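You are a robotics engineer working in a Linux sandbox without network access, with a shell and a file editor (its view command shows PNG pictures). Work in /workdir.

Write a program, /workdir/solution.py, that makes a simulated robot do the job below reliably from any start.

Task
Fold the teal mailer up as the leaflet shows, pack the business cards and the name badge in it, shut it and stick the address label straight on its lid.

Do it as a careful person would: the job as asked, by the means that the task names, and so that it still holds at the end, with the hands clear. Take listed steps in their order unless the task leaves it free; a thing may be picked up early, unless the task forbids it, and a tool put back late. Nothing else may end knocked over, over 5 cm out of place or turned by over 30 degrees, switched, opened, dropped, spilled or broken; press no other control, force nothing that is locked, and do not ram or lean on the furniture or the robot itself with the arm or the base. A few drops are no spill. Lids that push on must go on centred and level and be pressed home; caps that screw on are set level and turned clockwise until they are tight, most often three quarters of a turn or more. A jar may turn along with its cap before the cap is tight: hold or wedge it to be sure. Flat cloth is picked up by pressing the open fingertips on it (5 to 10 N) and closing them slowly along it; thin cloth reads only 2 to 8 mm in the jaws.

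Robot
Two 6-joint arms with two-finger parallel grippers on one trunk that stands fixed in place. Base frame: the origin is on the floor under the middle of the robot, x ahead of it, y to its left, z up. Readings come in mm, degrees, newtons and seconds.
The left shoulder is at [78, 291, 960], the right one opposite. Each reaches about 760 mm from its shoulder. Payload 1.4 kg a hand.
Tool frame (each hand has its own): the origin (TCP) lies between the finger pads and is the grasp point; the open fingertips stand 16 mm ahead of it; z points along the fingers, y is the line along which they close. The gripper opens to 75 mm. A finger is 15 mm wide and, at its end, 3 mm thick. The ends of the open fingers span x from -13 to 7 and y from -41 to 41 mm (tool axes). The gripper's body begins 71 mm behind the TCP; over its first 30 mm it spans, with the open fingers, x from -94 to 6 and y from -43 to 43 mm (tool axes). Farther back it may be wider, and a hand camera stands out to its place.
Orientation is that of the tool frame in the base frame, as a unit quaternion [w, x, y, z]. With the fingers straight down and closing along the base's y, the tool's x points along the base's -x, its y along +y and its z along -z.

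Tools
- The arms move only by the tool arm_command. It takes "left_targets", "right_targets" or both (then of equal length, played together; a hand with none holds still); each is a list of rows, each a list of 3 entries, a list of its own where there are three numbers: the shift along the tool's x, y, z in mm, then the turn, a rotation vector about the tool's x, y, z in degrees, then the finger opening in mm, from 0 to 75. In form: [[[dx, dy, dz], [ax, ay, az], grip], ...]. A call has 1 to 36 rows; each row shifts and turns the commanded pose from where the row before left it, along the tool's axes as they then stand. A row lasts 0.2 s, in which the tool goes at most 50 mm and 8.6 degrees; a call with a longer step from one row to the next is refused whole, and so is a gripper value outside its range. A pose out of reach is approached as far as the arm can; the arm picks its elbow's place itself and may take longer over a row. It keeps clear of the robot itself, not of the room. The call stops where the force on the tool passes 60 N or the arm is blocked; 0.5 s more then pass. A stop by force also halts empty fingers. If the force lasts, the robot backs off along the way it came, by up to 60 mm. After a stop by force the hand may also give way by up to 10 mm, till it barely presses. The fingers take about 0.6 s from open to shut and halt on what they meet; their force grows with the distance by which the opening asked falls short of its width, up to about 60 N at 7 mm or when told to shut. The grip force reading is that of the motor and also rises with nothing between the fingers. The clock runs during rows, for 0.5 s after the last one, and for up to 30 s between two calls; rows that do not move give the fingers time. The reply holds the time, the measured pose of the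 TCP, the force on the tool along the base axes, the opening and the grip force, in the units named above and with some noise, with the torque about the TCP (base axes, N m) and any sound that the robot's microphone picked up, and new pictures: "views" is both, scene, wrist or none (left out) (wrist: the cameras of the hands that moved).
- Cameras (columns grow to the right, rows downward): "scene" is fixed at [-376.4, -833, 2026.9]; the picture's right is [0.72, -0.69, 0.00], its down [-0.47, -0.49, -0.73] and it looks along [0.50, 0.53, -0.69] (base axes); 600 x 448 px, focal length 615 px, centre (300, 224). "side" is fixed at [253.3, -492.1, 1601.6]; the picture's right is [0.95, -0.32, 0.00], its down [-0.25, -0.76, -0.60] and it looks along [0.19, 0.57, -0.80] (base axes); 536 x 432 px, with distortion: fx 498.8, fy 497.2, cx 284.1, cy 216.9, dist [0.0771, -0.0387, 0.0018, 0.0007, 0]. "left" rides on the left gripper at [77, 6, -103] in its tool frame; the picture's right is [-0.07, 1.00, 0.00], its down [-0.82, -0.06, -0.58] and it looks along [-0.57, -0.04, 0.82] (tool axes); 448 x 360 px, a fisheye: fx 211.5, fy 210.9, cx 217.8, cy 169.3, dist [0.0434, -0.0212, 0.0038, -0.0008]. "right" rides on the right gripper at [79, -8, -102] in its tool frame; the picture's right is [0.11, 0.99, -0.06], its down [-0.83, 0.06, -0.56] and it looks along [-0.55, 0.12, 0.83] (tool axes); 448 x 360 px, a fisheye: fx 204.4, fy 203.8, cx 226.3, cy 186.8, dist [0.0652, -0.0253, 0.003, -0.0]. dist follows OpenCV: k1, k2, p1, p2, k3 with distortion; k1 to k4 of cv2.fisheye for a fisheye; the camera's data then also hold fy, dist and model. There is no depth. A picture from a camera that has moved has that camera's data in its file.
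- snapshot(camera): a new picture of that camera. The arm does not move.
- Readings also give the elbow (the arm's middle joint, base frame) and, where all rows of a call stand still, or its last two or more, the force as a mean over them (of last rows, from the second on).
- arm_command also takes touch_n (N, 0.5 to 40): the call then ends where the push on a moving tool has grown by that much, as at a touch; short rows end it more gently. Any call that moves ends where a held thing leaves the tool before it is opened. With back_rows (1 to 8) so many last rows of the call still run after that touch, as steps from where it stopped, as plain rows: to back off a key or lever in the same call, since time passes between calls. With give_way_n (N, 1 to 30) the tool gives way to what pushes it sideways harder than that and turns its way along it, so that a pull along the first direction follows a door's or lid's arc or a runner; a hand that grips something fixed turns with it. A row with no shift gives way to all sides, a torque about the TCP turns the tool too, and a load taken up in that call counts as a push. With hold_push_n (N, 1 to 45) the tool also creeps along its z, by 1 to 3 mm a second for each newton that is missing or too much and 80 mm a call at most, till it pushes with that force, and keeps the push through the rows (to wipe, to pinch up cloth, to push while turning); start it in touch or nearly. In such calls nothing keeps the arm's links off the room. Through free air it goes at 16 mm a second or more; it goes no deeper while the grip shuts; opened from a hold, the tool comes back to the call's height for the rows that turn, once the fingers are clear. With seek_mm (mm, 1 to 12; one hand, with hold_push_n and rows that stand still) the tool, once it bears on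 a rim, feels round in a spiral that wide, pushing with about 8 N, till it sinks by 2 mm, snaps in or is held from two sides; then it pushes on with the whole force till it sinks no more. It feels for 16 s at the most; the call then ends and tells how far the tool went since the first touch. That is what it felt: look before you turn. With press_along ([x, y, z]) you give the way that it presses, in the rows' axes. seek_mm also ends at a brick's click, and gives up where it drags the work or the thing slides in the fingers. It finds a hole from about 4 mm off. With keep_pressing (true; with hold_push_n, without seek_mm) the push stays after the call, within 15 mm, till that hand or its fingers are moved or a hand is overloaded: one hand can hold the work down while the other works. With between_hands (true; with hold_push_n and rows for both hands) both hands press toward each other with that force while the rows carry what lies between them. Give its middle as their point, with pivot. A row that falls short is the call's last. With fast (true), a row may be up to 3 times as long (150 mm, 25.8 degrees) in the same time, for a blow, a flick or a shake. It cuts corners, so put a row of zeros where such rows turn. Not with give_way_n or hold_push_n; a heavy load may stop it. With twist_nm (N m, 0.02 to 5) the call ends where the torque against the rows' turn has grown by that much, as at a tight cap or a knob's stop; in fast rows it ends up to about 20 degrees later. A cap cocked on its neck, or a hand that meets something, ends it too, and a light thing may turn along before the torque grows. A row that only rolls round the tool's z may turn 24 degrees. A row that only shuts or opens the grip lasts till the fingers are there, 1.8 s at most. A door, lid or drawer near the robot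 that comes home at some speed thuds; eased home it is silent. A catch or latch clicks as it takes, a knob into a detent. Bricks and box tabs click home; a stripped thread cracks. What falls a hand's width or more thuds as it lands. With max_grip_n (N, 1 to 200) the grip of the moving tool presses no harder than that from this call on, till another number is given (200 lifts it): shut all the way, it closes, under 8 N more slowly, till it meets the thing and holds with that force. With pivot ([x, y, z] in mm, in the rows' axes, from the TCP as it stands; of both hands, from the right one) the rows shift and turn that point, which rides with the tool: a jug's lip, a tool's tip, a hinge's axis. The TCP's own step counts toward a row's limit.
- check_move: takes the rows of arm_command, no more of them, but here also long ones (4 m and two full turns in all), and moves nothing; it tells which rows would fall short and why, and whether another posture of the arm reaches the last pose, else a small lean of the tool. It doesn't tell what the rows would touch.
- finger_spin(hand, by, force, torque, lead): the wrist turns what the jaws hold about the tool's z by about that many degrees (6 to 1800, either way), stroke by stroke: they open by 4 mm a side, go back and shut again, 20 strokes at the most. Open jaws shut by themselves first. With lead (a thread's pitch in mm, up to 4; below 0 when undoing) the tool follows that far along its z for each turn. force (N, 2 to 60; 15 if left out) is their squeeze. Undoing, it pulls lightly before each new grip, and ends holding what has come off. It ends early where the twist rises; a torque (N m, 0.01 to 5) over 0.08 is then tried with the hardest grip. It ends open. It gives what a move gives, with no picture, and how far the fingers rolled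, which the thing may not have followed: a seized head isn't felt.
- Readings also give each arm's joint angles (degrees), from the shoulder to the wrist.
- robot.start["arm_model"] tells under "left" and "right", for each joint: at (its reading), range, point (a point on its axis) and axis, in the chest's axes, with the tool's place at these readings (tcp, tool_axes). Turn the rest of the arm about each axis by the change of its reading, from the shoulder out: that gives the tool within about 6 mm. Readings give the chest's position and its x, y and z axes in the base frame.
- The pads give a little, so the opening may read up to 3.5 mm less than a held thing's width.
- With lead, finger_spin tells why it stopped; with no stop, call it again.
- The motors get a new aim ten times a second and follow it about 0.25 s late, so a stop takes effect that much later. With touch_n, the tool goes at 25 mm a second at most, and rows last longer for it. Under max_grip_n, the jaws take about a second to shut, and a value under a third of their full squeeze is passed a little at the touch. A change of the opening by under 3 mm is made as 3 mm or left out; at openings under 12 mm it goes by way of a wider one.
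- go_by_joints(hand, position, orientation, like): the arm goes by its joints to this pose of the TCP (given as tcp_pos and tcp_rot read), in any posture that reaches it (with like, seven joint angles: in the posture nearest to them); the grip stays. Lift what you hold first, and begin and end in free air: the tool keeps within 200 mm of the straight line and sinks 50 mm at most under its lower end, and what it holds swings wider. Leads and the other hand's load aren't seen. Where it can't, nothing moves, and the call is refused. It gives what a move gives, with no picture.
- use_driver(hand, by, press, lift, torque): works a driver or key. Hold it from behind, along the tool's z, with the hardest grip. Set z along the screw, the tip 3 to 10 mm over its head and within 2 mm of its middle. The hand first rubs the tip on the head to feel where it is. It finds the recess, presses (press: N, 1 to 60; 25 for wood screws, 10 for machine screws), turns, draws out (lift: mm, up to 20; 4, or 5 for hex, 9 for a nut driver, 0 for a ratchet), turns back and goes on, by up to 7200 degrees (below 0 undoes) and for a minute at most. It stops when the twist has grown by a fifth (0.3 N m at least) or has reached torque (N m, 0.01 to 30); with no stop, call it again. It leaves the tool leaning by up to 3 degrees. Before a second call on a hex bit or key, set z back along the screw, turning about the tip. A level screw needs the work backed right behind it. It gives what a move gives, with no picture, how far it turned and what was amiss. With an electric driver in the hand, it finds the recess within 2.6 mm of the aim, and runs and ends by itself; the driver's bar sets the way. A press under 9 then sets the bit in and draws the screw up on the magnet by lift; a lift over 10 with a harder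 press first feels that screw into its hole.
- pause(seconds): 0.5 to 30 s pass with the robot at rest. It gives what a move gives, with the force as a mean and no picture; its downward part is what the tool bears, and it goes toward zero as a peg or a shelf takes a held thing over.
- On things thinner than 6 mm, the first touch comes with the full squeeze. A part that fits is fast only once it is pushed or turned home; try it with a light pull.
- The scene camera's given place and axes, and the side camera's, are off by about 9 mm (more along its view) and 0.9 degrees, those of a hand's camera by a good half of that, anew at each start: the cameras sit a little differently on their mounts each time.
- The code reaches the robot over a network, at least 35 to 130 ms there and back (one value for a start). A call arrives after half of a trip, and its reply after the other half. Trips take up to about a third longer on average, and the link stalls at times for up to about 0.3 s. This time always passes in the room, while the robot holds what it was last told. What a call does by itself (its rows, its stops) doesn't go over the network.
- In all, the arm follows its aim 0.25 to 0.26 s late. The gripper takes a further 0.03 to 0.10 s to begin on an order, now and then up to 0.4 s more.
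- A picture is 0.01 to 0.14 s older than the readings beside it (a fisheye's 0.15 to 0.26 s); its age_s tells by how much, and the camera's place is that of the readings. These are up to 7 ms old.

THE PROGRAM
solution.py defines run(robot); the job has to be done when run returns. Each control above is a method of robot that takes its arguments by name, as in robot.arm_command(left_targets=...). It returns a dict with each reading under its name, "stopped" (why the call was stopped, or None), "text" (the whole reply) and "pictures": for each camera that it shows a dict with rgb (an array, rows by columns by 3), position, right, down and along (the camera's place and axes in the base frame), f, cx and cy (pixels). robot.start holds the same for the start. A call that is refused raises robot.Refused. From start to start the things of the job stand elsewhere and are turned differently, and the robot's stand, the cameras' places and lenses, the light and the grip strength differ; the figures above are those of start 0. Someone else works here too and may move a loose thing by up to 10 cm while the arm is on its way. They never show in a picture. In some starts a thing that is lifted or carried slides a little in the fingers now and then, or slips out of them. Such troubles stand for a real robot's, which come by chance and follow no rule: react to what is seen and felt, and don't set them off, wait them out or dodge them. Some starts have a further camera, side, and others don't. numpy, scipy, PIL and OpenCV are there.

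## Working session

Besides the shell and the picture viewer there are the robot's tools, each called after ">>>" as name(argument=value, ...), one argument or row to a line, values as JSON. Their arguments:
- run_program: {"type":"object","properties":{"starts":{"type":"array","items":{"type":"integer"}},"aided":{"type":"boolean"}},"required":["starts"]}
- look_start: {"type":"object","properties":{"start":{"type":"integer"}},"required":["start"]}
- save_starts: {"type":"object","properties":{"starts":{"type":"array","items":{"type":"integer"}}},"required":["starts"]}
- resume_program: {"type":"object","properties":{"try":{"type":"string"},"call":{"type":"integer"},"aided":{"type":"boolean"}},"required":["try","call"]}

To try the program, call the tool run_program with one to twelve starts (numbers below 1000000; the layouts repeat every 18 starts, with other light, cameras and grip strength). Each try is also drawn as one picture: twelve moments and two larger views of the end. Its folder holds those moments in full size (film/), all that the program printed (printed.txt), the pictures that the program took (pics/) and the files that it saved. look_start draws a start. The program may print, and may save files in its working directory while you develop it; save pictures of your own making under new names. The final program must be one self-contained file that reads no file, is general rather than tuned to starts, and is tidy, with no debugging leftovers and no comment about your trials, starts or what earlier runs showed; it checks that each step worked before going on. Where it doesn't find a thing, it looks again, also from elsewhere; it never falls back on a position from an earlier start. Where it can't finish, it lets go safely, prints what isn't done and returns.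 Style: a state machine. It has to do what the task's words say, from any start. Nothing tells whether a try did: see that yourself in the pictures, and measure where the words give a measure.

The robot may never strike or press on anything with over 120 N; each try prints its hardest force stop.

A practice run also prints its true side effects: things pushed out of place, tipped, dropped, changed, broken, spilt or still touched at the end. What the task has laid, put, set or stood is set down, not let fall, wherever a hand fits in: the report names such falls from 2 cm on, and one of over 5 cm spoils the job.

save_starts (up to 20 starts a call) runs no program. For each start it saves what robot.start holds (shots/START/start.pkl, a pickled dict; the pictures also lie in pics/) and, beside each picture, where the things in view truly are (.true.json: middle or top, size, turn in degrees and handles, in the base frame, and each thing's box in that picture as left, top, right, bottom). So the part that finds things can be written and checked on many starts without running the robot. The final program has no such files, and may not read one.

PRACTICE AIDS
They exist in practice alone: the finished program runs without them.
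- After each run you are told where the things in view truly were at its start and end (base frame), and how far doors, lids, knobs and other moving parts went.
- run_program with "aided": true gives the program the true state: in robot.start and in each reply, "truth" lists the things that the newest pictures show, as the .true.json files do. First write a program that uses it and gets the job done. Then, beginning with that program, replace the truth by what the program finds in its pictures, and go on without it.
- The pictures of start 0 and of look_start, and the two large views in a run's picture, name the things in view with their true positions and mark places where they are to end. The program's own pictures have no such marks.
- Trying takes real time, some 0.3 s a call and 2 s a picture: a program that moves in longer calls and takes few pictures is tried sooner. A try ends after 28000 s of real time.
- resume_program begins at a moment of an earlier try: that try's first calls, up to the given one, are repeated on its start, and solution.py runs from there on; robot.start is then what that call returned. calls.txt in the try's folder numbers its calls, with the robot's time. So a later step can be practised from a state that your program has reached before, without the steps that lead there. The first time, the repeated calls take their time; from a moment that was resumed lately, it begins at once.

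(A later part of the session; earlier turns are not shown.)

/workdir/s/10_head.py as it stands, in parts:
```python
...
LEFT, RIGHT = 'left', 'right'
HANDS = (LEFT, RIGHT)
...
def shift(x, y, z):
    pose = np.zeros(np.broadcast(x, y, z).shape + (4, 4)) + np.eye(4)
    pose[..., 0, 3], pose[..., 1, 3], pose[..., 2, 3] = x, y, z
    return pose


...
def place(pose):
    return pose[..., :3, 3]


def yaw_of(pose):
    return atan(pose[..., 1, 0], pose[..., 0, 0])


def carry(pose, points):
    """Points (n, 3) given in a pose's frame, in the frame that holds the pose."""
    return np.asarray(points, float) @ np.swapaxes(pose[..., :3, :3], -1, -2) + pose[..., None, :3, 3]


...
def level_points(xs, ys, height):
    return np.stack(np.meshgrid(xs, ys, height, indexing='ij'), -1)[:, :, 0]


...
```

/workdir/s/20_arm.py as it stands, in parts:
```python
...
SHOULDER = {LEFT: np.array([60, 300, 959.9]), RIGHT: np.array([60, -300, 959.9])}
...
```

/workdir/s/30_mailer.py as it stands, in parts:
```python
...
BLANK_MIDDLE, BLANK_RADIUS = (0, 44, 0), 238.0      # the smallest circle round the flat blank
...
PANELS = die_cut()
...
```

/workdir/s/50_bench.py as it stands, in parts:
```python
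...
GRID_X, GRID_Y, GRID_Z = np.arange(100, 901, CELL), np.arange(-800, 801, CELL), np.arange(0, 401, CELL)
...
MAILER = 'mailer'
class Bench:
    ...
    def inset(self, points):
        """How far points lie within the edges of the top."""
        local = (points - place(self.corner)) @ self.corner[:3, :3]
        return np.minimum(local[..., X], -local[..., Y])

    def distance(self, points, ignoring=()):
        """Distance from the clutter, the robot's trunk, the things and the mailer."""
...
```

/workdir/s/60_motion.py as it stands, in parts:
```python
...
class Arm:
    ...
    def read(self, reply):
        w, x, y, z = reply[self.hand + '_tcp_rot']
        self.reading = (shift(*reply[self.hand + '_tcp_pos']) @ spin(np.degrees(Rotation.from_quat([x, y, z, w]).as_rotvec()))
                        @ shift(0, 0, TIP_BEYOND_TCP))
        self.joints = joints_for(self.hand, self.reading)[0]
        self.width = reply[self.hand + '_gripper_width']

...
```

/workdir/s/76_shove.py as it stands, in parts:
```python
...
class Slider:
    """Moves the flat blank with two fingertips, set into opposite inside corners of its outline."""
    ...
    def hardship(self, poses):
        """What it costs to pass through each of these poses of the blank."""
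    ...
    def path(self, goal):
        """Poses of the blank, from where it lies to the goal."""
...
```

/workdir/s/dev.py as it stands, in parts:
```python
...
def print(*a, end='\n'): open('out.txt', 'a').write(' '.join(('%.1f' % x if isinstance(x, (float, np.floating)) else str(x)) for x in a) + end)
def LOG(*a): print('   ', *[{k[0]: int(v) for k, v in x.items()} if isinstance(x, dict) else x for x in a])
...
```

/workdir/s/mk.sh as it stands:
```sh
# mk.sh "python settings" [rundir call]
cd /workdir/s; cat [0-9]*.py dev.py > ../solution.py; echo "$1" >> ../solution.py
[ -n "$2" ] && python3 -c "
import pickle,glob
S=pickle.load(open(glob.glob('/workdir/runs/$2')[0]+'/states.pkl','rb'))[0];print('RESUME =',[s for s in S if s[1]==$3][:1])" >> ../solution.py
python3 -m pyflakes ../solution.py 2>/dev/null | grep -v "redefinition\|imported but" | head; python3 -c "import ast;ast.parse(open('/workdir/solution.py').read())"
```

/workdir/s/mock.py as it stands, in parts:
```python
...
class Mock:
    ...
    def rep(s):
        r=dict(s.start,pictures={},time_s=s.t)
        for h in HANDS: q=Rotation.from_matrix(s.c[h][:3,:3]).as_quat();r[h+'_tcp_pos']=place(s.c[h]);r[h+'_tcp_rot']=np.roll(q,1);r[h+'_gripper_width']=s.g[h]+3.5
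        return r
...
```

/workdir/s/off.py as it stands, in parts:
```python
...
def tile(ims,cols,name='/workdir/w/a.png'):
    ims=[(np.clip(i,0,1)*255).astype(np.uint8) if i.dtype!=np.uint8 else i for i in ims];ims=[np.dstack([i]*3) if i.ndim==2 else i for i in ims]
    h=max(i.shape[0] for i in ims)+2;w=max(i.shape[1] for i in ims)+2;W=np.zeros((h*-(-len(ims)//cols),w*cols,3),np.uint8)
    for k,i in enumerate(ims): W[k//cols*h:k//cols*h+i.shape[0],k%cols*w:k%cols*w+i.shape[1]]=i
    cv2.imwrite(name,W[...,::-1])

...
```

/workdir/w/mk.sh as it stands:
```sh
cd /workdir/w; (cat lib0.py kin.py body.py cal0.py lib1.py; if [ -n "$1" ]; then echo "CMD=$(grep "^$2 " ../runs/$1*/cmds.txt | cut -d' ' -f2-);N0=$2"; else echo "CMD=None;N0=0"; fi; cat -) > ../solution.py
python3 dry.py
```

```bash
cd /workdir/s; cat 76_shove.py 80_job.py
```

```text
# ------------------------------------------------------------------------- sliding the flat blank

# Inside corners of the blank's outline: where a fingertip sits, and where it comes down beside it.
NOOKS = np.array([[(s * x, y, 0) for x, y in nook] for s in (-1, 1) for nook in
                  (((151, -59.5), (166, -71)), ((151, 59.5), (166, 73)), ((113, 116), (138, 125)), ((92, 222), (108, 232)))])
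NOOK_PAIRS = np.array([pair for a, b in ((0, 1), (1, 0), (2, 2), (0, 2), (2, 0), (0, 3), (3, 0)) for pair in ((a, b + 4), (b + 4, a))])
RIM = EDGE_POINTS[::5]


def pushing(hand, points):
    """Poses for shut fingertips on the bench, as upright as the reach allows."""
    out = points - SHOULDER[hand]
    tilt = np.interp(norm(out[..., :2], axis=-1), (250, 450, 680), (-10, 6, 48))
    return shift(*np.moveaxis(points, -1, 0)) @ turn(Z, atan(out[..., Y], out[..., X])) @ turn(Y, 180 - tilt) @ shift(-3, 0, 0)


class Slider:
    """Moves the flat blank with two fingertips, set into opposite inside corners of its outline."""
    BEARING, SQUEEZE, DRAG = 1.8, 0.8, 1.4

    def __init__(self, worker):
        self.worker, self.hands, self.bench = worker, worker.hands, worker.bench

    def hardship(self, poses):
        """What it costs to pass through each of these poses of the blank."""
        bench, ground = self.bench, GRID + [0, 0, self.bench.height + 5]

        def on_map(values, points):
            return sample(values, ((points[..., :2] - GRID[0, 0, :2]) / CELL)[..., ::-1], values.min())

        fixed = bench.distance(ground, (MAILER,) + ITEMS)
        rim, nooks = carry(poses, RIM), carry(poses, NOOKS[:, 0])
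        room = {hand: on_map(np.min([fixed - 40, bench.inset(ground) - 22, 655 - norm((ground - SHOULDER[hand])[..., :2], axis=-1)], 0),
                             nooks)[:, NOOK_PAIRS[:, k]] for k, hand in enumerate(HANDS)}
        abreast = (nooks[:, NOOK_PAIRS[:, 0], Y] - nooks[:, NOOK_PAIRS[:, 1], Y] - 130) / 3
        return (1 + 0.02 * np.maximum(28 - on_map(fixed, rim).min(1), 0) ** 2
                + 0.03 * np.clip(25 - on_map(bench.distance(ground, (MAILER,)), rim).min(1), 0, 25)
                + 0.5 * np.maximum(-np.min([room[LEFT], room[RIGHT], abreast], 0).max(1), 0)
                + np.maximum(90 - bench.inset(place(poses @ shift(*BLANK_BALANCE))), 0))

    def path(self, goal):
        """Poses of the blank, from where it lies to the goal."""
        axes = np.arange(300, 641, 20.0), np.arange(-340, 341, 20.0), np.arange(0, 360, 10.0)
        states = np.stack(np.meshgrid(*axes, indexing='ij'), -1)
        index, states = np.arange(states.size // 3).reshape(states.shape[:3]), states.reshape(-1, 3)

        def poses_of(states):
            return shift(states[:, 0], states[:, 1], place(goal)[Z]) @ turn(Z, states[:, 2]) @ inv(shift(*BLANK_MIDDLE))

        def lengths(steps):
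            return norm(np.c_[steps[:, :2], 2.8 * wrap(steps[:, 2])], axis=1)

        hardship = np.concatenate([self.hardship(poses_of(part)) for part in np.array_split(states, 12)])
        sources = np.tile(index.ravel(), 27)
        targets = np.concatenate([np.roll(index, step, (0, 1, 2)).ravel() for step in itertools.product((-1, 0, 1), repeat=3)])
        spans = lengths(states[targets] - states[sources])
        near = spans < 50
        graph = csr_matrix(((spans * (hardship[sources] + hardship[targets]))[near], (sources[near], targets[near])))
        ends = np.array([np.r_[place(pose @ shift(*BLANK_MIDDLE))[:2], yaw_of(pose)] for pose in (self.bench.mailer.pose, goal)])
        first, last = (lengths(states - end).argmin() for end in ends)
        toward = csgraph.dijkstra(graph, indices=last, return_predecessors=True)[1]
        chain = [first]
        while chain[-1] != last:
            chain.append(toward[chain[-1]])
        course = np.vstack([ends[:1], states[chain[1:-1]], ends[1:]])
        course[:, 2] = np.unwrap(course[:, 2], period=360)
        for _ in range(3):
            course[1:-1] = (course[:-2] + course[1:-1] + course[2:]) / 3
        return poses_of(course)

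    def stroke(self, path):
        """For the pair of corners that follows the path farthest: each hand's poses, from its landing on."""
        best = (1, 0, None)
        for pair in NOOK_PAIRS:
            tracks = {hand: pushing(hand, np.vstack([carry(path[0], NOOKS[nook, 1:]), carry(path, NOOKS[nook, :1])[:, 0]]) - UP)
                      for hand, nook in zip(HANDS, pair)}
            gap = sphere_gap(*(body_spheres(hand, joints_for(hand, tracks[hand])[0], 0, True) for hand in HANDS))
            fine = gap > 25
            for hand, poses in tracks.items():
                fine &= (self.worker.strains(hand, shift(0, 0, 5) @ poses, 0, (MAILER,)) < 12) & (self.bench.inset(place(poses)) > 15)
            count = np.cumprod(fine).sum()
            if count > 2:
                best = max(best, (count, gap[:count].min(), tracks), key=lambda option: option[:2])
        if best[2] is None:
            raise Setback('the blank offers the fingertips no hold')
        return {hand: poses[:best[0]] for hand, poses in best[2].items()}

    def slide(self, path):
        hands, tracks = self.hands, self.stroke(path)
        for hand in sorted(HANDS, key=lambda hand: SIDE[hand] * place(tracks[hand][0])[Y]):
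            hands.go(hand, shift(0, 0, 35) @ tracks[hand][0], 0)
        hands.together({hand: [Way(poses[0]), Way(poses[0], force=down(self.BEARING))] for hand, poses in tracks.items()})
        urge = {hand: np.zeros(3) for hand in HANDS}
        count = len(tracks[LEFT])
        for k in list(range(1, count)) + [count - 1] * 2:
            inward = {hand: unit(place(tracks[OTHER[hand]][k] - tracks[hand][k])) for hand in HANDS}
            hands.together({hand: [Way(poses[k], 0, urge[hand] + down(self.BEARING) + self.SQUEEZE * inward[hand]
                                       + self.DRAG * unit(place(poses[k] - poses[k - 1])), 9)] for hand, poses in tracks.items()})
            lags = {hand: place(tracks[hand][k] - hands[hand].pose) * [1, 1, 0] for hand in HANDS}
            caged = np.clip(np.mean([lags[hand] @ inward[hand] for hand in HANDS]), -5, 5)
            for hand in HANDS:
                urge[hand] = np.clip(urge[hand] + 0.07 * (lags[hand] - caged * inward[hand]), -2.5, 2.5)
        hands.together({hand: [Way(poses[-1]), Way(shift(*(8 * UP - 6 * inward[hand])) @ poses[-1]),
                               Way(shift(*(50 * UP - 10 * inward[hand])) @ poses[-1], speed=20)] for hand, poses in tracks.items()})
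        self.bench.mailer = self.bench.mailer.moved(path[count - 2])


# ---------------------------------------------------------------------------- the state machine

SITES = np.array(list(itertools.product(np.arange(335, 486, 15.0), np.arange(-240, 241, 24.0), np.arange(-114, -65, 8.0))))
OVERHANG = 28           # of the front wall over the bench's edge, for the first fold
SPRING = 0.58           # the part of a bend that stays in a crease
LABEL_SEAT = shift(15, 0, WALL + CARD)
PATIENCE = 12           # setbacks that one state may have


class Job:
    """Each state is a method that does a part of the job, or sees it done, and names the next state."""

    def __init__(self, robot):
        self.bench = Bench()
        self.hands = Hands(robot, self.bench)
        self.eyes, self.worker = Eyes(self.hands), Worker(self.hands)
        self.slider = Slider(self.worker)
        self.state, self.visits = 'survey', Counter()
        self.peaks, self.locked, self.packed = {}, set(), set()

    @property
    def mailer(self):
        return self.bench.mailer

    def run(self):
        while self.state != 'done':
            self.visits[self.state] += 1
            if self.visits[self.state] > PATIENCE:
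                print(f'Not finished: stopped at the step "{self.state}".')
                break
            self.advance()

    def advance(self):
        try:
            self.state = getattr(self, self.state)()
        except Setback as setback:
            print(f'{self.state}: {setback}')
            self.recover()

    def recover(self):
        raise SystemExit

    # ---- choosing where to work

    def loose_items(self):
        return [self.bench.things[name] for name in ITEMS if name not in self.packed]

    def site_costs(self, sites):
        """How poor these places are for the mailer as it is, whatever is to be done there."""
        points = carry(sites, self.mailer.moved(np.eye(4)).edges()[0][::5])
        gaps = self.bench.distance(points, (MAILER,) + ITEMS).min(1)
        crowding = sum(distance_to_block(points, *item.block()).min(1) < 15 for item in self.loose_items())
        return 3 * np.maximum(15 - gaps, 0) + 8 * crowding

    def best_site(self, scripts, sites, fits_here):
        """The best pose for the mailer (None: where it is) and the best of the scripts to play there."""
        x, y = place(sites)[:, X], place(sites)[:, Y]
        costs = self.site_costs(sites)
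        liking = 0.06 * np.abs(x - 395) + 0.025 * np.abs(y) + 0.12 * np.abs(yaw_of(sites) + 90 - 0.6 * atan(y, x))
        few = np.argsort(costs + liking)[:90:2]
        sites, costs = sites[few], costs[few] + 6 + 0.5 * liking[few]
        if fits_here:
            sites, costs = np.concatenate([sites, self.mailer.pose[None]]), np.r_[costs, 0]
        totals = np.array([costs + self.worker.judge(script, sites, (MAILER,) + ITEMS)[0] + 2 * rank for rank, script in enumerate(scripts)])
        choice, site = np.unravel_index(totals.argmin(), totals.shape)
        LOG('site', choice, place(sites[site]), yaw_of(sites[site]), totals.min(), totals[:, -1] if fits_here else '')
        return None if fits_here and site == len(sites) - 1 else sites[site], choice

    def work_on_mailer(self, scripts, later=()):
        """Takes the mailer to where one of the scripts can be played, makes room, and gives the script and the leans."""
        def supported(poses):
            floor = carry(poses, [(x, -HALF_DEPTH, 0) for x in (-HALF_WIDTH, HALF_WIDTH)])
            return self.bench.inset(floor).min(-1)

        sites = shift(SITES[:, 0], SITES[:, 1], place(self.mailer.pose)[Z]) @ turn(Z, SITES[:, 2])
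        site, choice = self.best_site([script + list(later) for script in scripts], sites[supported(sites) > 10], supported(self.mailer.pose) > 0)
        if site is not None:
            self.carry_mailer(site)
        self.make_room(self.worker.sweep(scripts[choice], self.mailer.pose))
        leans = self.worker.judge(scripts[choice] + list(later), self.mailer.pose, (MAILER,) + ITEMS)[1]
        LOG('leans', leans)
        self.worker.play(scripts[choice], self.mailer.pose, leans)
        return leans

    def swept_by(self, path):
        points = carry(path, self.mailer.moved(np.eye(4)).edges()[0][::4]).reshape(-1, 3)
        return np.c_[points, np.full(len(points), 4)]

    def carry_mailer(self, site):
        here = self.mailer.pose
        scripts = [carry_script(hand, self.mailer, inv(here) @ site) for hand in HANDS]
        (_, leans), script = min(((self.worker.judge(script, here, (MAILER,) + ITEMS), script) for script in scripts), key=lambda o: o[0][0])
        self.make_room(np.vstack([self.swept_by(blend(here, site, np.linspace(0, 1, 8))), self.worker.sweep(script, here)]))
        self.worker.play(script, here, leans)
        self.bench.mailer = self.mailer.moved(site)
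        self.eyes.watch()

    def make_room(self, spheres):
        """Sets aside the items that lie in the way of these spheres (x, y, z, radius)."""
        for item in self.loose_items():
            if (distance_to_block(spheres[:, :3], *item.block()) - spheres[:, 3]).min() < 10:
                self.set_aside(item.name, spheres)

    # ---- handling the items

    def easiest(self, options, frame, ignoring, limit=20):
        """Of (cost, script, ...) tuples, the one with the least cost and strain, or None."""
        costs = [option[0] + self.worker.judge(option[1], frame, ignoring, NO_LEAN)[0] for option in options]
        LOG('easiest', np.argmin(costs), min(costs), options[np.argmin(costs)][0])
        return options[np.argmin(costs)] if min(costs) < limit else None

    def pick_up(self, item, tilts):
        """Picks an item up, if a grip with one of these tilts is in reach; tells the grip or None."""
        options = [(rank, pick_script(RIGHT, item, on_item(item, half_turn, tilt)), half_turn, tilt)
                   for rank, tilt in enumerate(tilts) for half_turn in (0, 180)]
        flat = (MAILER,) if self.mailer['front'] < 20 else ()
        best = self.easiest(options, item.pose, (item.name,) + flat)
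        if best is None:
            return None
        _, script, half_turn, tilt = best
        self.worker.play(script[:1], item.pose)
        self.eyes.confirm(item.name, RIGHT)
        self.worker.play(script[1:], item.pose)
        hold = on_item(item, 0, tilt)
        self.hands[RIGHT].load = item._replace(pose=inv(hold) @ turn(Z, half_turn))
        del self.bench.things[item.name]
        return hold

    def put_down(self, hold, seat, depth, slack):
        item = self.hands[RIGHT].load
        self.worker.play(put_script(RIGHT, item, hold, depth, slack), seat)
        self.hands[RIGHT].load = None
        self.eyes.note(item._replace(pose=seat @ hold @ item.pose))

    def rake(self, item):
        out = place(item.pose) - SHOULDER[RIGHT]
        options = [(abs(aside) / 5 + tilt / 10, rake_script(RIGHT, item, atan(out[Y], out[X]) - yaw_of(item.pose) + aside, tilt, roll))
                   for aside in (0, -15, 15) for tilt in range(20, 61, 4) for roll in (0, 90, -90)]
        best = self.easiest(options, item.pose, (item.name,), 60)
        if best is None:
            raise Setback(f'the {item.name} cannot be reached')
        self.worker.play(best[1], item.pose)
        self.eyes.note(item._replace(pose=shift(*-90 * unit(out * [1, 1, 0])) @ item.pose))

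    def set_aside(self, name, spheres):
        """Lays an item where it is easy to pick up and clear of these spheres."""
        self.eyes.park(LEFT)
        for _ in range(4):
            item = self.eyes.find(name, RIGHT)
            hold = self.pick_up(item, (20, 30, 10, 0, 38, -10, 45))
            if hold is not None:
                break
            self.rake(item)
        else:
            raise Setback(f'the {name} cannot be picked up')
        spots = level_points(np.arange(260, 640, 15.0), np.arange(-620, 60, 15.0), self.bench.height + item.size[Z]).reshape(-1, 3)
        out = (spots - SHOULDER[RIGHT]) * [1, 1, 0]
        seats = shift(*spots.T) @ turn(Z, atan(out[:, Y], out[:, X]))
        corners = carry(seats, item._replace(pose=np.eye(4)).corners()[1::2])
        low = spheres[spheres[:, Z] - spheres[:, 3] < self.bench.height + 40]
        room = np.min([self.bench.distance(corners).min(1), self.bench.distance(spots) - 25, self.bench.inset(corners).min(1) + 15,
                       [(distance_to_block(low[:, :3], seat, item.size / 2) - low[:, 3]).min() for seat in seats]], 0)
        costs = (0.03 * np.maximum(55 - room, 0) ** 2 + 0.04 * np.abs(norm(out, axis=1) - 430) + 0.01 * spots[:, Y]
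                 + self.worker.judge(put_script(RIGHT, item, hold, 45, 16), seats, (), NO_LEAN)[0])
        LOG('aside', name, spots[costs.argmin()], costs.min(), room[costs.argmin()])
        self.put_down(hold, seats[costs.argmin()], 45, 16)

    def next_peak(self, crease, usual, wanted, most):
        """How far to overbend a crease: as usual at first, then by what the last bend fell short."""
        if crease in self.peaks and self.mailer[crease] > wanted - 30:
            usual = max(usual, self.peaks[crease] + (wanted - self.mailer[crease]) / SPRING)
        self.peaks[crease] = min(usual, most)
        return self.peaks[crease]

    # ---- the states

    def survey(self):
        self.eyes.survey()
        return 'lay_out_blank'

    def lay_out_blank(self):
        """Slides the blank till its front wall juts out over the bench's edge, and makes the first fold."""
        def overhangs(poses):
            return -self.bench.inset(carry(poses, [(x, -HALF_DEPTH - WALL, 0) for x in (-55, 55)]))

        if self.mailer['front'] > 50:
            return 'lift_lid'
        facing_edge = turn(Z, yaw_of(self.bench.corner) - 90)
        sites = shift(400, np.arange(-260, 261, 10.0), place(self.mailer.pose)[Z]) @ facing_edge
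        sites = sites @ shift(0, overhangs(sites).mean(1) - OVERHANG, 0)
        scripts = [front_script(hand, self.mailer, 125, 70, tilt) for tilt in (30, 24, 18) for hand in HANDS]
        here = overhangs(self.mailer.pose)
        site, choice = self.best_site(scripts, sites, self.mailer['front'] > 20 or (here.min() > 18 and here.max() < 55))
        if site is None:
            self.make_room(self.worker.sweep(scripts[choice], self.mailer.pose))
            self.worker.play(scripts[choice], self.mailer.pose, self.worker.judge(scripts[choice], self.mailer.pose, (MAILER,) + ITEMS)[1])
            self.peaks['front'] = 125
            self.eyes.watch(['front'])
        else:
            path = self.slider.path(site)
            self.make_room(self.swept_by(path) + [0, 0, 0, 10])
            self.slider.slide(path)
            self.eyes.watch()
        return 'lay_out_blank'

    def lift_lid(self):
        if self.mailer['back'] > 16:
            return 'fold_back'
        self.work_on_mailer([lift_lid_script(hand, self.mailer) for hand in (RIGHT, LEFT)])
        self.eyes.watch(['back', 'front'])
        return 'lift_lid'

    def fold_back(self):
        if self.mailer['back'] > 83 or (self.mailer['back'] > 75 and self.peaks.get('back') == 174):
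            return 'fold_front'
        peak = self.next_peak('back', 157, 87, 174)
        self.work_on_mailer([back_script(hand, self.mailer, peak, 86) for hand in (RIGHT, LEFT)])
        self.eyes.watch(['back', 'front'])
        return 'fold_back'

    def fold_front(self):
        if self.mailer['front'] > 83 or (self.mailer['front'] > 75 and self.peaks['front'] == 168):
            return 'fold_ears'
        peak = self.next_peak('front', 135, 87, 168)
        self.work_on_mailer([front_script(hand, self.mailer, peak, 87, 24) for hand in HANDS])
        self.eyes.watch(['front'])
        return 'fold_front'

    def fold_ears(self):
        for hand in HANDS:
            peaks = {end: self.next_peak(f'{hand} {end} ear', usual, 93, 162) for end, usual in (('back', 152), ('front', 134))
                     if hand not in self.locked and self.mailer[f'{hand} {end} ear'] < 84}
            if peaks:
                self.work_on_mailer([ears_script(hand, self.mailer, peaks)])
                self.eyes.watch([f'{hand} back ear', f'{hand} front ear'])
                return 'fold_ears'
        return 'fold_sides'

    def fold_sides(self):
        for hand in (RIGHT, LEFT):
            if hand not in self.locked:
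                clicks = self.hands.clicks
                leans = self.work_on_mailer([side_script(hand, self.mailer)], rock_steps(hand))
                for _ in range(4):
                    for step in rock_steps(hand):
                        if self.hands.clicks < clicks + 2:
                            self.worker.play([step], self.mailer.pose, leans)
                self.worker.play(leave_side(hand), self.mailer.pose, leans)
                self.eyes.watch([f'{hand} {part}' for part in ('outer', 'top', 'inner')])
                if self.hands.clicks > clicks:
                    self.locked.add(hand)
                return 'fold_sides'
        return 'pack'

    def pack(self):
        for name, tilts in ((CARDS, (20, 28, 12, 35)), (BADGE, (38, 34, 42))):
            if name not in self.packed:
                item = self.bench.things[name]
                seat = seat_in_mailer(item, self.bench.things)
                self.eyes.park(LEFT)
                hold = self.pick_up(self.eyes.find(name, RIGHT), tilts)
                if hold is None:
                    self.set_aside(name, self.swept_by(self.mailer.pose[None]))
                    return 'pack'
                self.eyes.watch(hands=[LEFT])
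                self.eyes.park(LEFT)
                self.put_down(hold, self.mailer.pose @ seat, 78, 8)
                self.packed.add(name)
                self.eyes.watch()
                return 'pack'
        return 'fold_wings'

    def fold_wings(self):
        for hand in HANDS:
            if self.mailer[f'{hand} wing'] < 92:
                self.work_on_mailer([wing_script(hand, self.mailer, self.next_peak(f'{hand} wing', 174, 98, 195))])
                self.eyes.watch([f'{hand} wing'])
                return 'fold_wings'
        return 'fold_flap'

    def fold_flap(self):
        if self.mailer['flap'] > 45:
            return 'shut'
        self.work_on_mailer([flap_script(hand, self.mailer, 110) for hand in HANDS])
        self.eyes.watch(['flap'])
        return 'fold_flap'

    def shut(self):
        if self.mailer['lid'] > 70:
            return 'stick_label'
        self.eyes.park(LEFT)
        self.work_on_mailer([shut_script(RIGHT, self.mailer)])
        self.eyes.watch(['lid'])
        self.worker.play(press_steps(RIGHT, 0, -38, 6), self.mailer.pose)
        self.eyes.watch(['lid'])
        return 'shut'

    def stick_label(self):
        self.eyes.park(RIGHT)
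        label = self.eyes.find(LABEL, LEFT)
        options = []
        for swing, side in itertools.product(range(-75, 76, 15), (1, -1)):
            seats = self.mailer.pose @ LABEL_SEAT @ turn(Z, np.array([90, -90]))
            strains = self.worker.judge(sum(lay_script(LEFT, swing, side), []), seats, (MAILER,) + ITEMS, NO_LEAN)[0]
            options += [(strains.min() + 0.25 * abs(swing) + 0.4 * (pitch - 30), peel_script(LEFT, swing, pitch, side),
                         swing, side, (90, -90)[strains.argmin()], pitch) for pitch in range(30, 56, 5)]
        _, peel, swing, side, yaw, pitch = self.easiest(options, label.pose, (LABEL,), np.inf)
        LOG('label', swing, side, yaw, pitch)
        self.worker.play(peel, label.pose)
        self.hands[LEFT].load = label._replace(pose=inv(on_label(-27, 0, swing, 0, side)))
        del self.bench.things[LABEL]
        seat = self.mailer.pose @ LABEL_SEAT @ turn(Z, yaw)
        hover, lay, leave = lay_script(LEFT, swing, side)
        self.worker.play(hover + lay, seat)
        self.hands[LEFT].load = None
        high, on = (leaning(RIGHT, *place(LABEL_SEAT @ turn(Z, yaw) @ shift(16, 0, z)), 0.9) for z in (35, 1))
        self.worker.play([Step(RIGHT, [Way(high), Way(on), Way(on, force=down(6))], True)], self.mailer.pose)
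        self.worker.play(leave, seat)
        self.worker.play([Step(RIGHT, [Way(on), Way(high)])], self.mailer.pose)
        self.eyes.park(LEFT)
        for x, y in ((-5, 0), (-28, -16), (-28, 16), (28, 16), (28, -16)):
            self.worker.play(press_steps(RIGHT, *place(LABEL_SEAT @ turn(Z, yaw) @ shift(x, y, 0))[:2], 5), self.mailer.pose)
        self.eyes.watch()
        return 'done'


def run(robot):
    Job(robot).run()
```

```bash
cd /workdir/s; cat dev.py mock.py off.py a.py; cat ../w/v.sh; ls ../w ../runs | head -120
```

```text
# ---- DEV
import pickle, time, traceback, zlib, base64, io, builtins
np.set_printoptions(precision=1, suppress=True, linewidth=200)
def print(*a, end='\n'): open('out.txt', 'a').write(' '.join(('%.1f' % x if isinstance(x, (float, np.floating)) else str(x)) for x in a) + end)
def LOG(*a): print('   ', *[{k[0]: int(v) for k, v in x.items()} if isinstance(x, dict) else x for x in a])
SHORT = lambda n: ''.join(w[0] for w in n.split()) if ' ' in n else n[:2]
TN = {'front': 'front wall', 'back': 'back wall', 'lid': 'lid', 'flap': 'tuck flap'}
for _s in HANDS: TN.update({f'{_s} {a}': f'{_s} {b}' for a, b in (('front ear',) * 2, ('back ear',) * 2, ('wing', 'lid wing'), ('outer', 'outer wall'), ('top', 'wall top'), ('inner', 'inner wall'))})
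TN = {k: 'teal mailer ' + v for k, v in TN.items()}; TN['floor'] = 'teal mailer'
TC = {'floor': (0, 0), 'lid': (0, 166.7), 'flap': (0, 246.5), 'back': (0, 83.9), 'front': (0, -83.9)}
for _s in HANDS: TC.update({f'{_s} {n}': (SIDE[_s] * x, y) for n, (x, y) in {'wing': (114.2, 168.2), 'back ear': (122.6, 82.4), 'front ear': (122.6, -82.4), 'outer': (129.8, 0), 'top': (161.2, 0), 'inner': (192, 0)}.items()})
def true_mailer(T, fresh, old=None):
    ang = np.array([T[TN[n]].get('now', 0) if TN[n] in fresh or (old is None and TN[n] in T) else (0 if old is None else old[n]) for n in PANEL], float)
    m = Mailer(np.eye(4), ang); N = [n for n in PANEL if TN[n] in fresh and all(TN[PANELS[k].name] in fresh for k in hangs_on(PANEL[n]))]
    f = T['teal mailer']
    if len(N) < 4: return Mailer(shift(*f['centre']) @ turn(Z, f['yaw']), ang)
    A = np.array([place(m.frames[PANEL[n]] @ shift(*TC[n], 0)) for n in N]); B = np.array([T[TN[n]]['centre'] for n in N])
    R = turn(Z, np.degrees(np.angle((((B - B.mean(0))[:, :2] @ [1, 1j]) * ((A - A.mean(0))[:, :2] @ [1, 1j]).conj()).sum())))
    return Mailer(shift(*B.mean(0)) @ R @ shift(*-A.mean(0)), ang)
def brief(m): return '%d,%d,%d/%.0f ' % (*place(m.pose).round(), yaw_of(m.pose)) + ' '.join('%s=%.0f' % (SHORT(n), m[n]) for n in PANEL if abs(m[n]) > 2.5)
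class Tap:
    def __init__(s, r): s.r = r; s.start = r.start; s.Refused = r.Refused; s.n = 0; s.log = []; s.T = {}; s.age = {}; s.states = []; s.tracks = []; s.note('start', {}, r.start)
    def note(s, name, k, r):
        for t in r.get('truth', []):
            o = s.T.get(t['name'])
            if o and 'mailer' not in t['name'] and 'slat' not in t['name'] and norm(np.subtract(o['centre'], t['centre'])) > 4: print('   ~#%d' % s.n, t['name'], np.int32(t['centre']), int(t.get('yaw', 0)), t.get('tilt'))
            s.T[t['name']] = t; s.age[t['name']] = s.n
        s.t = r.get('time_s', 0)
        j = globals().get('JOB')
        s.log.append((s.n, name, k, {a: ({c: {u: v for u, v in p.items() if u != 'rgb'} for c, p in b.items()} if a == 'pictures' else b) for a, b in r.items() if a != 'text'},
                      j and {h: (j.hands[h].command, j.hands[h].wanted, j.hands[h].aim.pose, j.hands[h].aim.force, j.hands[h].errors) for h in HANDS}))
        ex = [f'{a}: {r[a]}'[:110] for a in r if (a not in s.start or a == 'stopped') and r[a] is not None and not any(w in a for w in ('allow', 'mean', 'truth', 'taken'))]
        if ex: print('   !#%d' % s.n, *ex)
    def fresh(s, n): return {k for k, a in s.age.items() if a >= n}
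    def __getattr__(s, name):
        def call(**k):
            if name == 'arm_command' and globals().get('FILM'): k['views'] = 'scene'
            r = getattr(s.r, name)(**k); s.n += 1; s.note(name, k, r); return r
        return call
class _P(pickle.Pickler):
    def persistent_id(s, o):
        if isinstance(o, Tap): return 'TAP'
        if isinstance(o, type) and globals().get(o.__name__) is o and o.__name__ != 'Counter': return o.__name__
class _U(pickle.Unpickler):
    def persistent_load(s, n): return globals()[n]
def dump_job(j):
    d = j.bench.distances; j.bench.distances = None; f = io.BytesIO(); _P(f).dump(j); j.bench.distances = d; return zlib.compress(f.getvalue())
def load_job(b):
    j = _U(io.BytesIO(zlib.decompress(b))).load(); j.bench.set_clutter(j.bench.clutter); return j
def save(): pickle.dump(TAP.log, open('log.pkl', 'wb')); pickle.dump((TAP.states, TAP.tracks), open('states.pkl', 'wb'))
def hook(cls, name):
    def deco(f): old = getattr(cls, name); setattr(cls, name, lambda s, *a, **k: f(old, s, *a, **k))
    return deco
@hook(Job, 'advance')
def _(old, s):
    TAP.states.append((TAP.t, TAP.n, s.state, dump_job(s))); print('#%d t%.0f' % (TAP.n, TAP.t), s.state)
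    if s.state == STOP: raise SystemExit
    old(s)
@hook(Hands, 'look')
def _(old, s, hand): v = old(s, hand); v.n = TAP.n; return v
@hook(Eyes, 'survey')
def _(old, s):
    old(s); s.G = s.bench.mailer.pose @ inv(true_mailer(TAP.T, TAP.fresh(0)).pose) if TAP.T else None
    LOG('M', brief(s.bench.mailer), 'edge', place(s.bench.corner), yaw_of(s.bench.corner))
@hook(Eyes, 'track')
def _(old, s, views, unsure):
    g = s.bench.mailer; t = None
    if TAP.T and s.G is not None: t = true_mailer(TAP.T, TAP.fresh(min(v.n for v in views)), g); t = t.moved(s.G @ t.pose); LOG('T', brief(t))
    TAP.tracks.append(([v.n for v in views], list(unsure), (g.pose, g.angles), t and (t.pose, t.angles), JOB.state))
    if USE_TRUTH: s.bench.mailer = t.moved(shift(0, 0, s.bench.height + 1.1 - t.pose[2, 3]) @ t.pose); return
    r = old(s, views, unsure); LOG('M', brief(s.bench.mailer)); return r
@hook(Worker, 'play')
def _(old, s, script, frame, leans=None):
    global FILM
    for st in script:
        old(s, [st._replace(rest=0)], frame, leans); a = s.hands[st.hand]; o = ''
        if VERBOSE and (VERBOSE == 1 or JOB.state in VERBOSE):
            TAP.snapshot(camera='scene')
            if TAP.T: o = '%d/%d ' % (TAP.T['teal mailer']['yaw'], TAP.T['teal mailer']['tilt']) + ' '.join('%s=%.0f' % (SHORT(n), TAP.T[TN[n]]['now']) for n in PANEL if n != 'floor' and TN[n] in TAP.fresh(TAP.n) and abs(TAP.T[TN[n]]['now'] - s.bench.mailer[n]) > 3)
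            print('      .%d' % TAP.n, st.hand[0], 'e%d,%d,%d' % tuple((place(a.pose - a.aim.pose) @ frame[:3, :3]).round()), 'w%.1f' % a.width, o)
        if st.rest: s.hands.wait(st.rest)
RESUME = []; STOP = None; USE_TRUTH = False; VERBOSE = 0
def run(robot):
    global TAP, JOB
    TAP = Tap(robot); t0 = time.time()
    try:
        if robot.start['time_s'] > 1:
            t, TAP.n, _, b = min(RESUME, key=lambda e: abs(e[0] - robot.start['time_s'])); JOB = load_job(b)
        else: JOB = Job(TAP)
        JOB.run()
    except SystemExit: pass
    except Exception: print(traceback.format_exc())
    print('#%d t%.0f real %.0f cpu %.0f' % (TAP.n, TAP.t, time.time() - t0, time.process_time()))
    save()
# kinematic dry run: perfect arms, beliefs taken as true
import sys,os;sys.path[:0]=['/workdir','/workdir/w'];sys.dont_write_bytecode=True
import solution as S;from solution import *;from geo import load
n=int(sys.argv[1]);os.makedirs(f'/tmp/dry{n}',exist_ok=True);os.chdir(f'/tmp/dry{n}');os.system('rm -f *')
class Mock:
    class Refused(Exception): pass
    def __init__(s,n):
        s.start,s.T=load(n);s.start.pop('truth',0);s.A={h:Arm(h,s.start) for h in HANDS};s.c={h:s.A[h].reading@shift(0,0,-16) for h in HANDS};s.g={h:75 for h in HANDS};s.t=0
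    def rep(s):
        r=dict(s.start,pictures={},time_s=s.t)
        for h in HANDS: q=Rotation.from_matrix(s.c[h][:3,:3]).as_quat();r[h+'_tcp_pos']=place(s.c[h]);r[h+'_tcp_rot']=np.roll(q,1);r[h+'_gripper_width']=s.g[h]+3.5
        return r
    def arm_command(s,**k):
        gap=99
        for i in range(max(len(v) for a,v in k.items() if 'targets' in a)):
            for h in HANDS:
                for d,w,g in k.get(h+'_targets',[])[i:i+1]: assert norm(d)<50 and norm(w)<8.6;s.c[h]=s.c[h]@shift(*d)@spin(np.array(w));s.g[h]=g
            s.t+=.2;gap=min(gap,sphere_gap(*[body_spheres(h,joints_for(h,s.c[h]@shift(0,0,16))[0],s.g[h],True) for h in HANDS]))
        if gap<8: print('   GAP #%d'%S.TAP.n,gap)
        s.t+=.5;return s.rep()
    def pause(s,seconds): s.t+=seconds;return s.rep()
    def snapshot(s,camera): return dict(s.rep(),pictures={camera:s.start['pictures'][camera]})
def survey(s):
    c,H,blank,th=pickle.load(open(f'/tmp/bench{n}.pkl','rb'));b=s.bench;s.park(LEFT);s.park(RIGHT);b.corner=c;b.set_clutter(H);b.mailer=Mailer(blank)
    for k in(CARDS,BADGE,LABEL): s.note(Thing(*th[k]))
Eyes.survey=survey;Eyes.track=lambda *a:None;Eyes.confirm=lambda *a:None;Eyes.spot=lambda s,name,views:s.bench.things[name]
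m=Mock(n);S.run(m);os.system('cat out.txt')
# offline helpers: exec the modules, load a run's log as views
import glob,pickle,sys,os,time
exec(''.join(open(f).read() for f in sorted(glob.glob('/workdir/s/[0-9]*.py'))))
np.set_printoptions(precision=2,suppress=True,linewidth=200)
def rdir(run,s): return glob.glob(f'/workdir/runs/{run:03d}_start{s}')[0]
def starts(run): return sorted(int(d.split('start')[1]) for d in glob.glob(f'/workdir/runs/{run:03d}_start*'))
def getlog(run,s,pics=True):
    d=rdir(run,s);L=pickle.load(open(d+'/log.pkl','rb'))
    if pics:
        for c in('left','right','scene','side'):
            P=[e[3]['pictures'][c] for e in L if c in e[3].get('pictures',{})];F=sorted(glob.glob(f'{d}/pics/*_{c}.png'))
            for p,f in zip(P[::-1],F[::-1]): p['rgb']=cv2.imread(f)[...,::-1];p['file']=f
    return L
def getviews(L,arms=None):
    arms=arms or {h:Arm(h,L[0][3]) for h in HANDS};V=[];T={}
    for n,name,k,r,_ in L:
        for t in r.get('truth',[]): T[t['name']]=t
        for h in HANDS:
            if h+'_tcp_pos' in r: arms[h].read(r)
            if name!='start' and h in r.get('pictures',{}): v=arms[h].view(r['pictures'][h]);v.n=n;v.T=dict(T);v.file=r['pictures'][h]['file'];V.append(v)
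    return arms,V,T
CEN={'teal mailer':(0,0),'lid':(0,166.7),'tuck flap':(0,246.5),'back wall':(0,83.9),'front wall':(0,-83.9)}
for sd,sg in SIDE.items():
    for n,(x,y) in {'lid wing':(114.2,168.2),'back ear':(122.6,82.4),'front ear':(122.6,-82.4),'outer wall':(129.8,0),'wall top':(161.2,0),'inner wall':(192,0)}.items(): CEN[sd+' '+n]=(sg*x,y)
def flatpose(T):
    A,B=map(np.array,zip(*[(CEN[n],t['centre']) for t in T.values() for n in [t['name'].replace('teal mailer ','')] if n in CEN]))
    R=turn(Z,np.degrees(np.angle((((B-B.mean(0))[:,:2]@[1,1j])*((A-A.mean(0))@[1,1j]).conj()).sum())))
    return shift(*B.mean(0))@R@shift(*-A.mean(0),0)
def tile(ims,cols,name='/workdir/w/a.png'):
    ims=[(np.clip(i,0,1)*255).astype(np.uint8) if i.dtype!=np.uint8 else i for i in ims];ims=[np.dstack([i]*3) if i.ndim==2 else i for i in ims]
    h=max(i.shape[0] for i in ims)+2;w=max(i.shape[1] for i in ims)+2;W=np.zeros((h*-(-len(ims)//cols),w*cols,3),np.uint8)
    for k,i in enumerate(ims): W[k//cols*h:k//cols*h+i.shape[0],k%cols*w:k%cols*w+i.shape[1]]=i
    cv2.imwrite(name,W[...,::-1])

def calviews(run,s):
    L=getlog(run,s);arms,V,T=getviews(L);er,blank=pickle.load(open(f'/tmp/cal{s}.pkl','rb'))
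    for h,e in zip(HANDS,er): arms[h].errors=e
    for v in V: arms[v.hand].correct(v)
    return arms,V,T,blank,blank@inv(flatpose(T))
import off;from off import *
ims=[]
for s in starts(44):
    arms,V,T,blank,G=calviews(44,s);z=place(blank)[2]-1.1;B=Mailer(blank);th={};o=[]
    for n in(CARDS,BADGE,LABEL):
        R=[spot_thing(n,v,z+(75.5 if n==LABEL else LOOKS[n].size[2])) for v in V[:5]+V[35:40]];sc,th[n]=max(R,key=lambda r:r[0])
        o+=[sc,max([0]+[r[0] for r in R if norm(place(r[1].pose)-T[n]['centre'])>30])]
    b=Bench();b.things=th;type('E',(),{'bench':b,'note':Eyes.note})().note(th[LABEL])
    t0=time.time();c,H=map_bench(V,B,th.values());t1=time.time()
    b=Bench();b.corner=c;b.set_clutter(H);b.mailer=B;b.things=th
    pickle.dump((c,H,blank,{n:tuple(t) for n,t in th.items()}),open(f'/tmp/bench{s}.pkl','wb'))
# v.sh run cam scale cols crop [sed range]
cd /workdir; python3 w/m.py $3 $4 $(for f in $(ls runs/$1*/pics/*_$2.png | sed -n "${6:-p}"); do echo $f${5:+:$5}; done)
../runs:
002_start12
003_start12
003_start5
003_start9
004_start12
005_start12
006_start12
007_start12
008_start12
009_start9
010_start12
011_start12
012_start12
012_start5
012_start9
013_start12
014_start12
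015_start12
016_start12
017_start12
018_start12
019_start12
020_start12
021_start12
022_start12
023_start12
024_start12
025_start12
026_start12
027_start12
028_start12
029_start12
030_start12
031_start12
032_start12
033_start12
034_start12
035_start12
036_start12
037_start12
038_start12
039_start12
040_start12
041_start12
042_start12
043_start12
044_start0
044_start13
044_start15
044_start17
044_start2
044_start3
044_start4
044_start8
044_start9

../w:
a.png
b.png
body.py
c.png
cal0.py
dry.py
e.txt
fit0.pkl
fit0.py
geo.py
kin.py
lib0.py
lib1.py
ls.py
m.py
map.py
mk.sh
pre.txt
pre2.txt
steps.txt
t1.py
t10.py
t11.py
t12.py
t13.py
t2.py
t3.py
t4.py
t5.py
t6.py
t7.py
t8.py
t9.py
v.sh
```

```bash
cd /workdir/s; ls /tmp/bench*.pkl /tmp/cal*.pkl; sh mk.sh; for n in 0 2 3 4 8 9 13 15 17; do echo "== $n"; timeout 500 python3 mock.py $n 2>&1 | tail -12; done
```

```text
/tmp/bench0.pkl
/tmp/bench13.pkl
/tmp/bench15.pkl
/tmp/bench17.pkl
/tmp/bench2.pkl
/tmp/bench3.pkl
/tmp/bench4.pkl
/tmp/bench8.pkl
/tmp/bench9.pkl
/tmp/cal0.pkl
/tmp/cal13.pkl
/tmp/cal15.pkl
/tmp/cal17.pkl
/tmp/cal2.pkl
/tmp/cal3.pkl
/tmp/cal4.pkl
/tmp/cal8.pkl
/tmp/cal9.pkl
== 0
#0 t0 survey
#2 t6 lay_out_blank
    site 0 [396.6  50.  754.5] -89.8 6.9 
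    easiest 0 0.0 0
    aside business cards [ 560.  -260.   771.4] 1.0 49.9
#29 t49 lay_out_blank
    site 0 [396.8  -0.  754.5] -89.8 6.1 
lay_out_blank: the blank offers the fingertips no hold
#29 t49 real 4 cpu 4
== 2
#2 t6 lay_out_blank
    site 3 [366.5   6.2 747.6] -83.5 21.3 
    easiest 13 8.3 6
    aside business cards [ 410.  -545.   764.5] 16.5 28.0
    easiest 1 0.0 0
    aside name badge [ 620.  -215.   762.5] 23.4 29.1
#39 t73 lay_out_blank
    site 1 [374.3 -62.9 747.6] -83.5 11.3 
    easiest 1 0.0 0
    aside name badge [ 395.  -620.   762.5] 49.1 12.6
lay_out_blank: the blank offers the fingertips no hold
#48 t96 real 7 cpu 8
== 3
    leans {'r': 0, 'l': 0}
#505 t1045 fold_sides
    site 0 [395.   24.  755.6] -82.0 0.0 [0.]
    leans {'r': 0, 'l': 0}
#539 t1105 fold_sides
    site 0 [395.   24.  755.6] -82.0 0.0 [0.]
    leans {'r': 0, 'l': 0}
#574 t1164 fold_sides
    site 0 [395.   24.  755.6] -82.0 0.0 [0.]
    leans {'r': 0, 'l': 0}
Not finished: stopped at the step "fold_sides".
#609 t1223 real 28 cpu 28
== 4
#0 t0 survey
#2 t5 lay_out_blank
    site 0 [435.8  34.2 747.6] -83.2 7.9 
    easiest 0 0.0 0
    aside name badge [ 470.  -305.   762.5] -2.2 54.7
#25 t46 lay_out_blank
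    site 0 [439.3   4.7 747.6] -83.2 7.8 
lay_out_blank: the blank offers the fingertips no hold
#25 t46 real 4 cpu 4
== 8
    leans {'l': 0, 'r': 0}
#451 t920 fold_sides
    site 0 [395.    0.  761.9] -82.0 0.0 [0.]
    leans {'l': 0, 'r': 0}
#485 t980 fold_sides
    site 0 [395.    0.  761.9] -82.0 0.0 [0.]
    leans {'l': 0, 'r': 0}
#519 t1040 fold_sides
    site 0 [395.    0.  761.9] -82.0 0.0 [0.]
    leans {'l': 0, 'r': 0}
Not finished: stopped at the step "fold_sides".
#553 t1098 real 24 cpu 24
== 9
    leans {'r': 0, 'l': 0}
#438 t910 fold_sides
    site 0 [440.   48.  746.4] -90.0 0.0 [0.]
    leans {'r': 0, 'l': 0}
#472 t971 fold_sides
    site 0 [440.   48.  746.4] -90.0 0.0 [0.]
    leans {'r': 0, 'l': 0}
#506 t1032 fold_sides
    site 0 [440.   48.  746.4] -90.0 0.0 [0.]
    leans {'r': 0, 'l': 0}
Not finished: stopped at the step "fold_sides".
#541 t1089 real 20 cpu 21
== 13
#0 t0 survey
#2 t4 lay_out_blank
    site 4 [ 344.4 -212.2  754.5] -87.8 62.8 
    easiest 1 0.0 0
    aside name badge [ 485.  -410.   769.4] 35.3 18.9
lay_out_blank: the blank offers the fingertips no hold
#11 t22 real 2 cpu 3
== 15
    leans {'l': 0, 'r': 0}
#467 t956 fold_sides
    site 0 [395.   96.  746.5] -82.0 0.0 [0.]
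    leans {'l': 0, 'r': 0}
#502 t1016 fold_sides
    site 0 [395.   96.  746.5] -82.0 0.0 [0.]
    leans {'l': 0, 'r': 0}
#536 t1074 fold_sides
    site 0 [395.   96.  746.5] -82.0 0.0 [0.]
    leans {'l': 0, 'r': 0}
Not finished: stopped at the step "fold_sides".
#571 t1133 real 25 cpu 26
== 17
    leans {'r': 0, 'l': 0}
#450 t893 fold_sides
    site 0 [470.  -48.  750.6] -98.0 0.0 [0.]
    leans {'r': 0, 'l': 0}
#485 t951 fold_sides
    site 0 [470.  -48.  750.6] -98.0 0.0 [0.]
    leans {'r': 0, 'l': 0}
#520 t1009 fold_sides
    site 0 [470.  -48.  750.6] -98.0 0.0 [0.]
    leans {'r': 0, 'l': 0}
Not finished: stopped at the step "fold_sides".
#555 t1067 real 19 cpu 20
```

View /workdir/start0/pics/000_side.png

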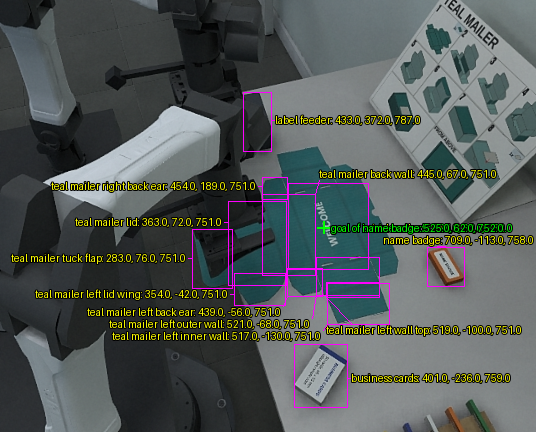

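```bash
cd /workdir/s; python3 - <<'E'
import re
s=open('mock.py').read()
s=s.replace("        s.t+=.5;return s.rep()","        s.t+=.5;return dict(s.rep(),**({'heard':'click'} if S.JOB.state=='fold_sides' and len(k)==1 and max(s.g.values())==26 and min(s.g.values())==0 else {}))")
s=s.replace("m=Mock(n);","""def draw(b,path):
    im=np.full((len(GRID_X)*5,len(GRID_Y)*5,3),255,np.uint8);g=level_points(np.arange(len(GRID_X)*5)*2+100,np.arange(len(GRID_Y)*5)*2-800,b.height+5)
    im[b.inset(g)<0]=180;im[b.distance(g,(MAILER,))<0]=(200,100,0)
    px=lambda p:np.int32((p[...,1::-1]-[-800,100])/2)
    for h in HANDS: cv2.circle(im,px(SHOULDER[h]),327,(0,0,0))
    for k,c in((0,(0,150,150)),(len(path)//2,(150,150,255)),(-1,(0,200,0))):
        for p in PANELS: cv2.polylines(im,[px(carry(path[k],np.c_[p.corners,np.zeros(len(p.corners))]))],True,c)
    cv2.polylines(im,[px(place(path@shift(*BLANK_MIDDLE)))],False,(255,0,0));cv2.imwrite(f'/tmp/sl{n}.png',im[::-1,::-1,::-1][:,80:-80])
o=Slider.stroke
def st(s,path):
    try: r=o(s,path);LOG('stroke',len(r[LEFT])-1,'/',len(path),yaw_of(path[0]),'hard',s.hardship(path).max());return r
    except Setback:
        draw(s.bench,path);print(s.hardship(path));raise
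Slider.stroke=st
m=Mock(n);""")
open('mock.py','w').write(s)
E
for n in 0 2 4 13; do python3 mock.py $n 2>&1 | tail -5; done; python3 -c "
from off import *
tile([cv2.imread(f'/tmp/sl{n}.png')[...,::-1] for n in (0,2,4,13)],2)"
```

```text
#29 t49 lay_out_blank
    site 0 [396.8  -0.  754.5] -89.8 6.1 
[1. 1. 1. 1. 1. 1. 1. 1. 1. 1. 1.]
lay_out_blank: the blank offers the fingertips no hold
#29 t49 real 4 cpu 5
    easiest 1 0.0 0
    aside name badge [ 395.  -620.   762.5] 49.1 12.6
[1.  1.  1.  1.  1.  1.  1.  1.  1.  1.  1.  1.  2.8]
lay_out_blank: the blank offers the fingertips no hold
#48 t96 real 8 cpu 8
#25 t46 lay_out_blank
    site 0 [439.3   4.7 747.6] -83.2 7.8 
[1. 1. 1. 1. 1. 1. 1. 1. 1. 1. 1. 1.]
lay_out_blank: the blank offers the fingertips no hold
#25 t46 real 4 cpu 4
    easiest 1 0.0 0
    aside name badge [ 485.  -410.   769.4] 35.3 18.9
[7.5 1.3 1.  1.  1.  1.  1.  1.  1.  1.  1.  1.  1.  1.  1.  1.  1.  1.  1.1]
lay_out_blank: the blank offers the fingertips no hold
#11 t22 real 2 cpu 3
```

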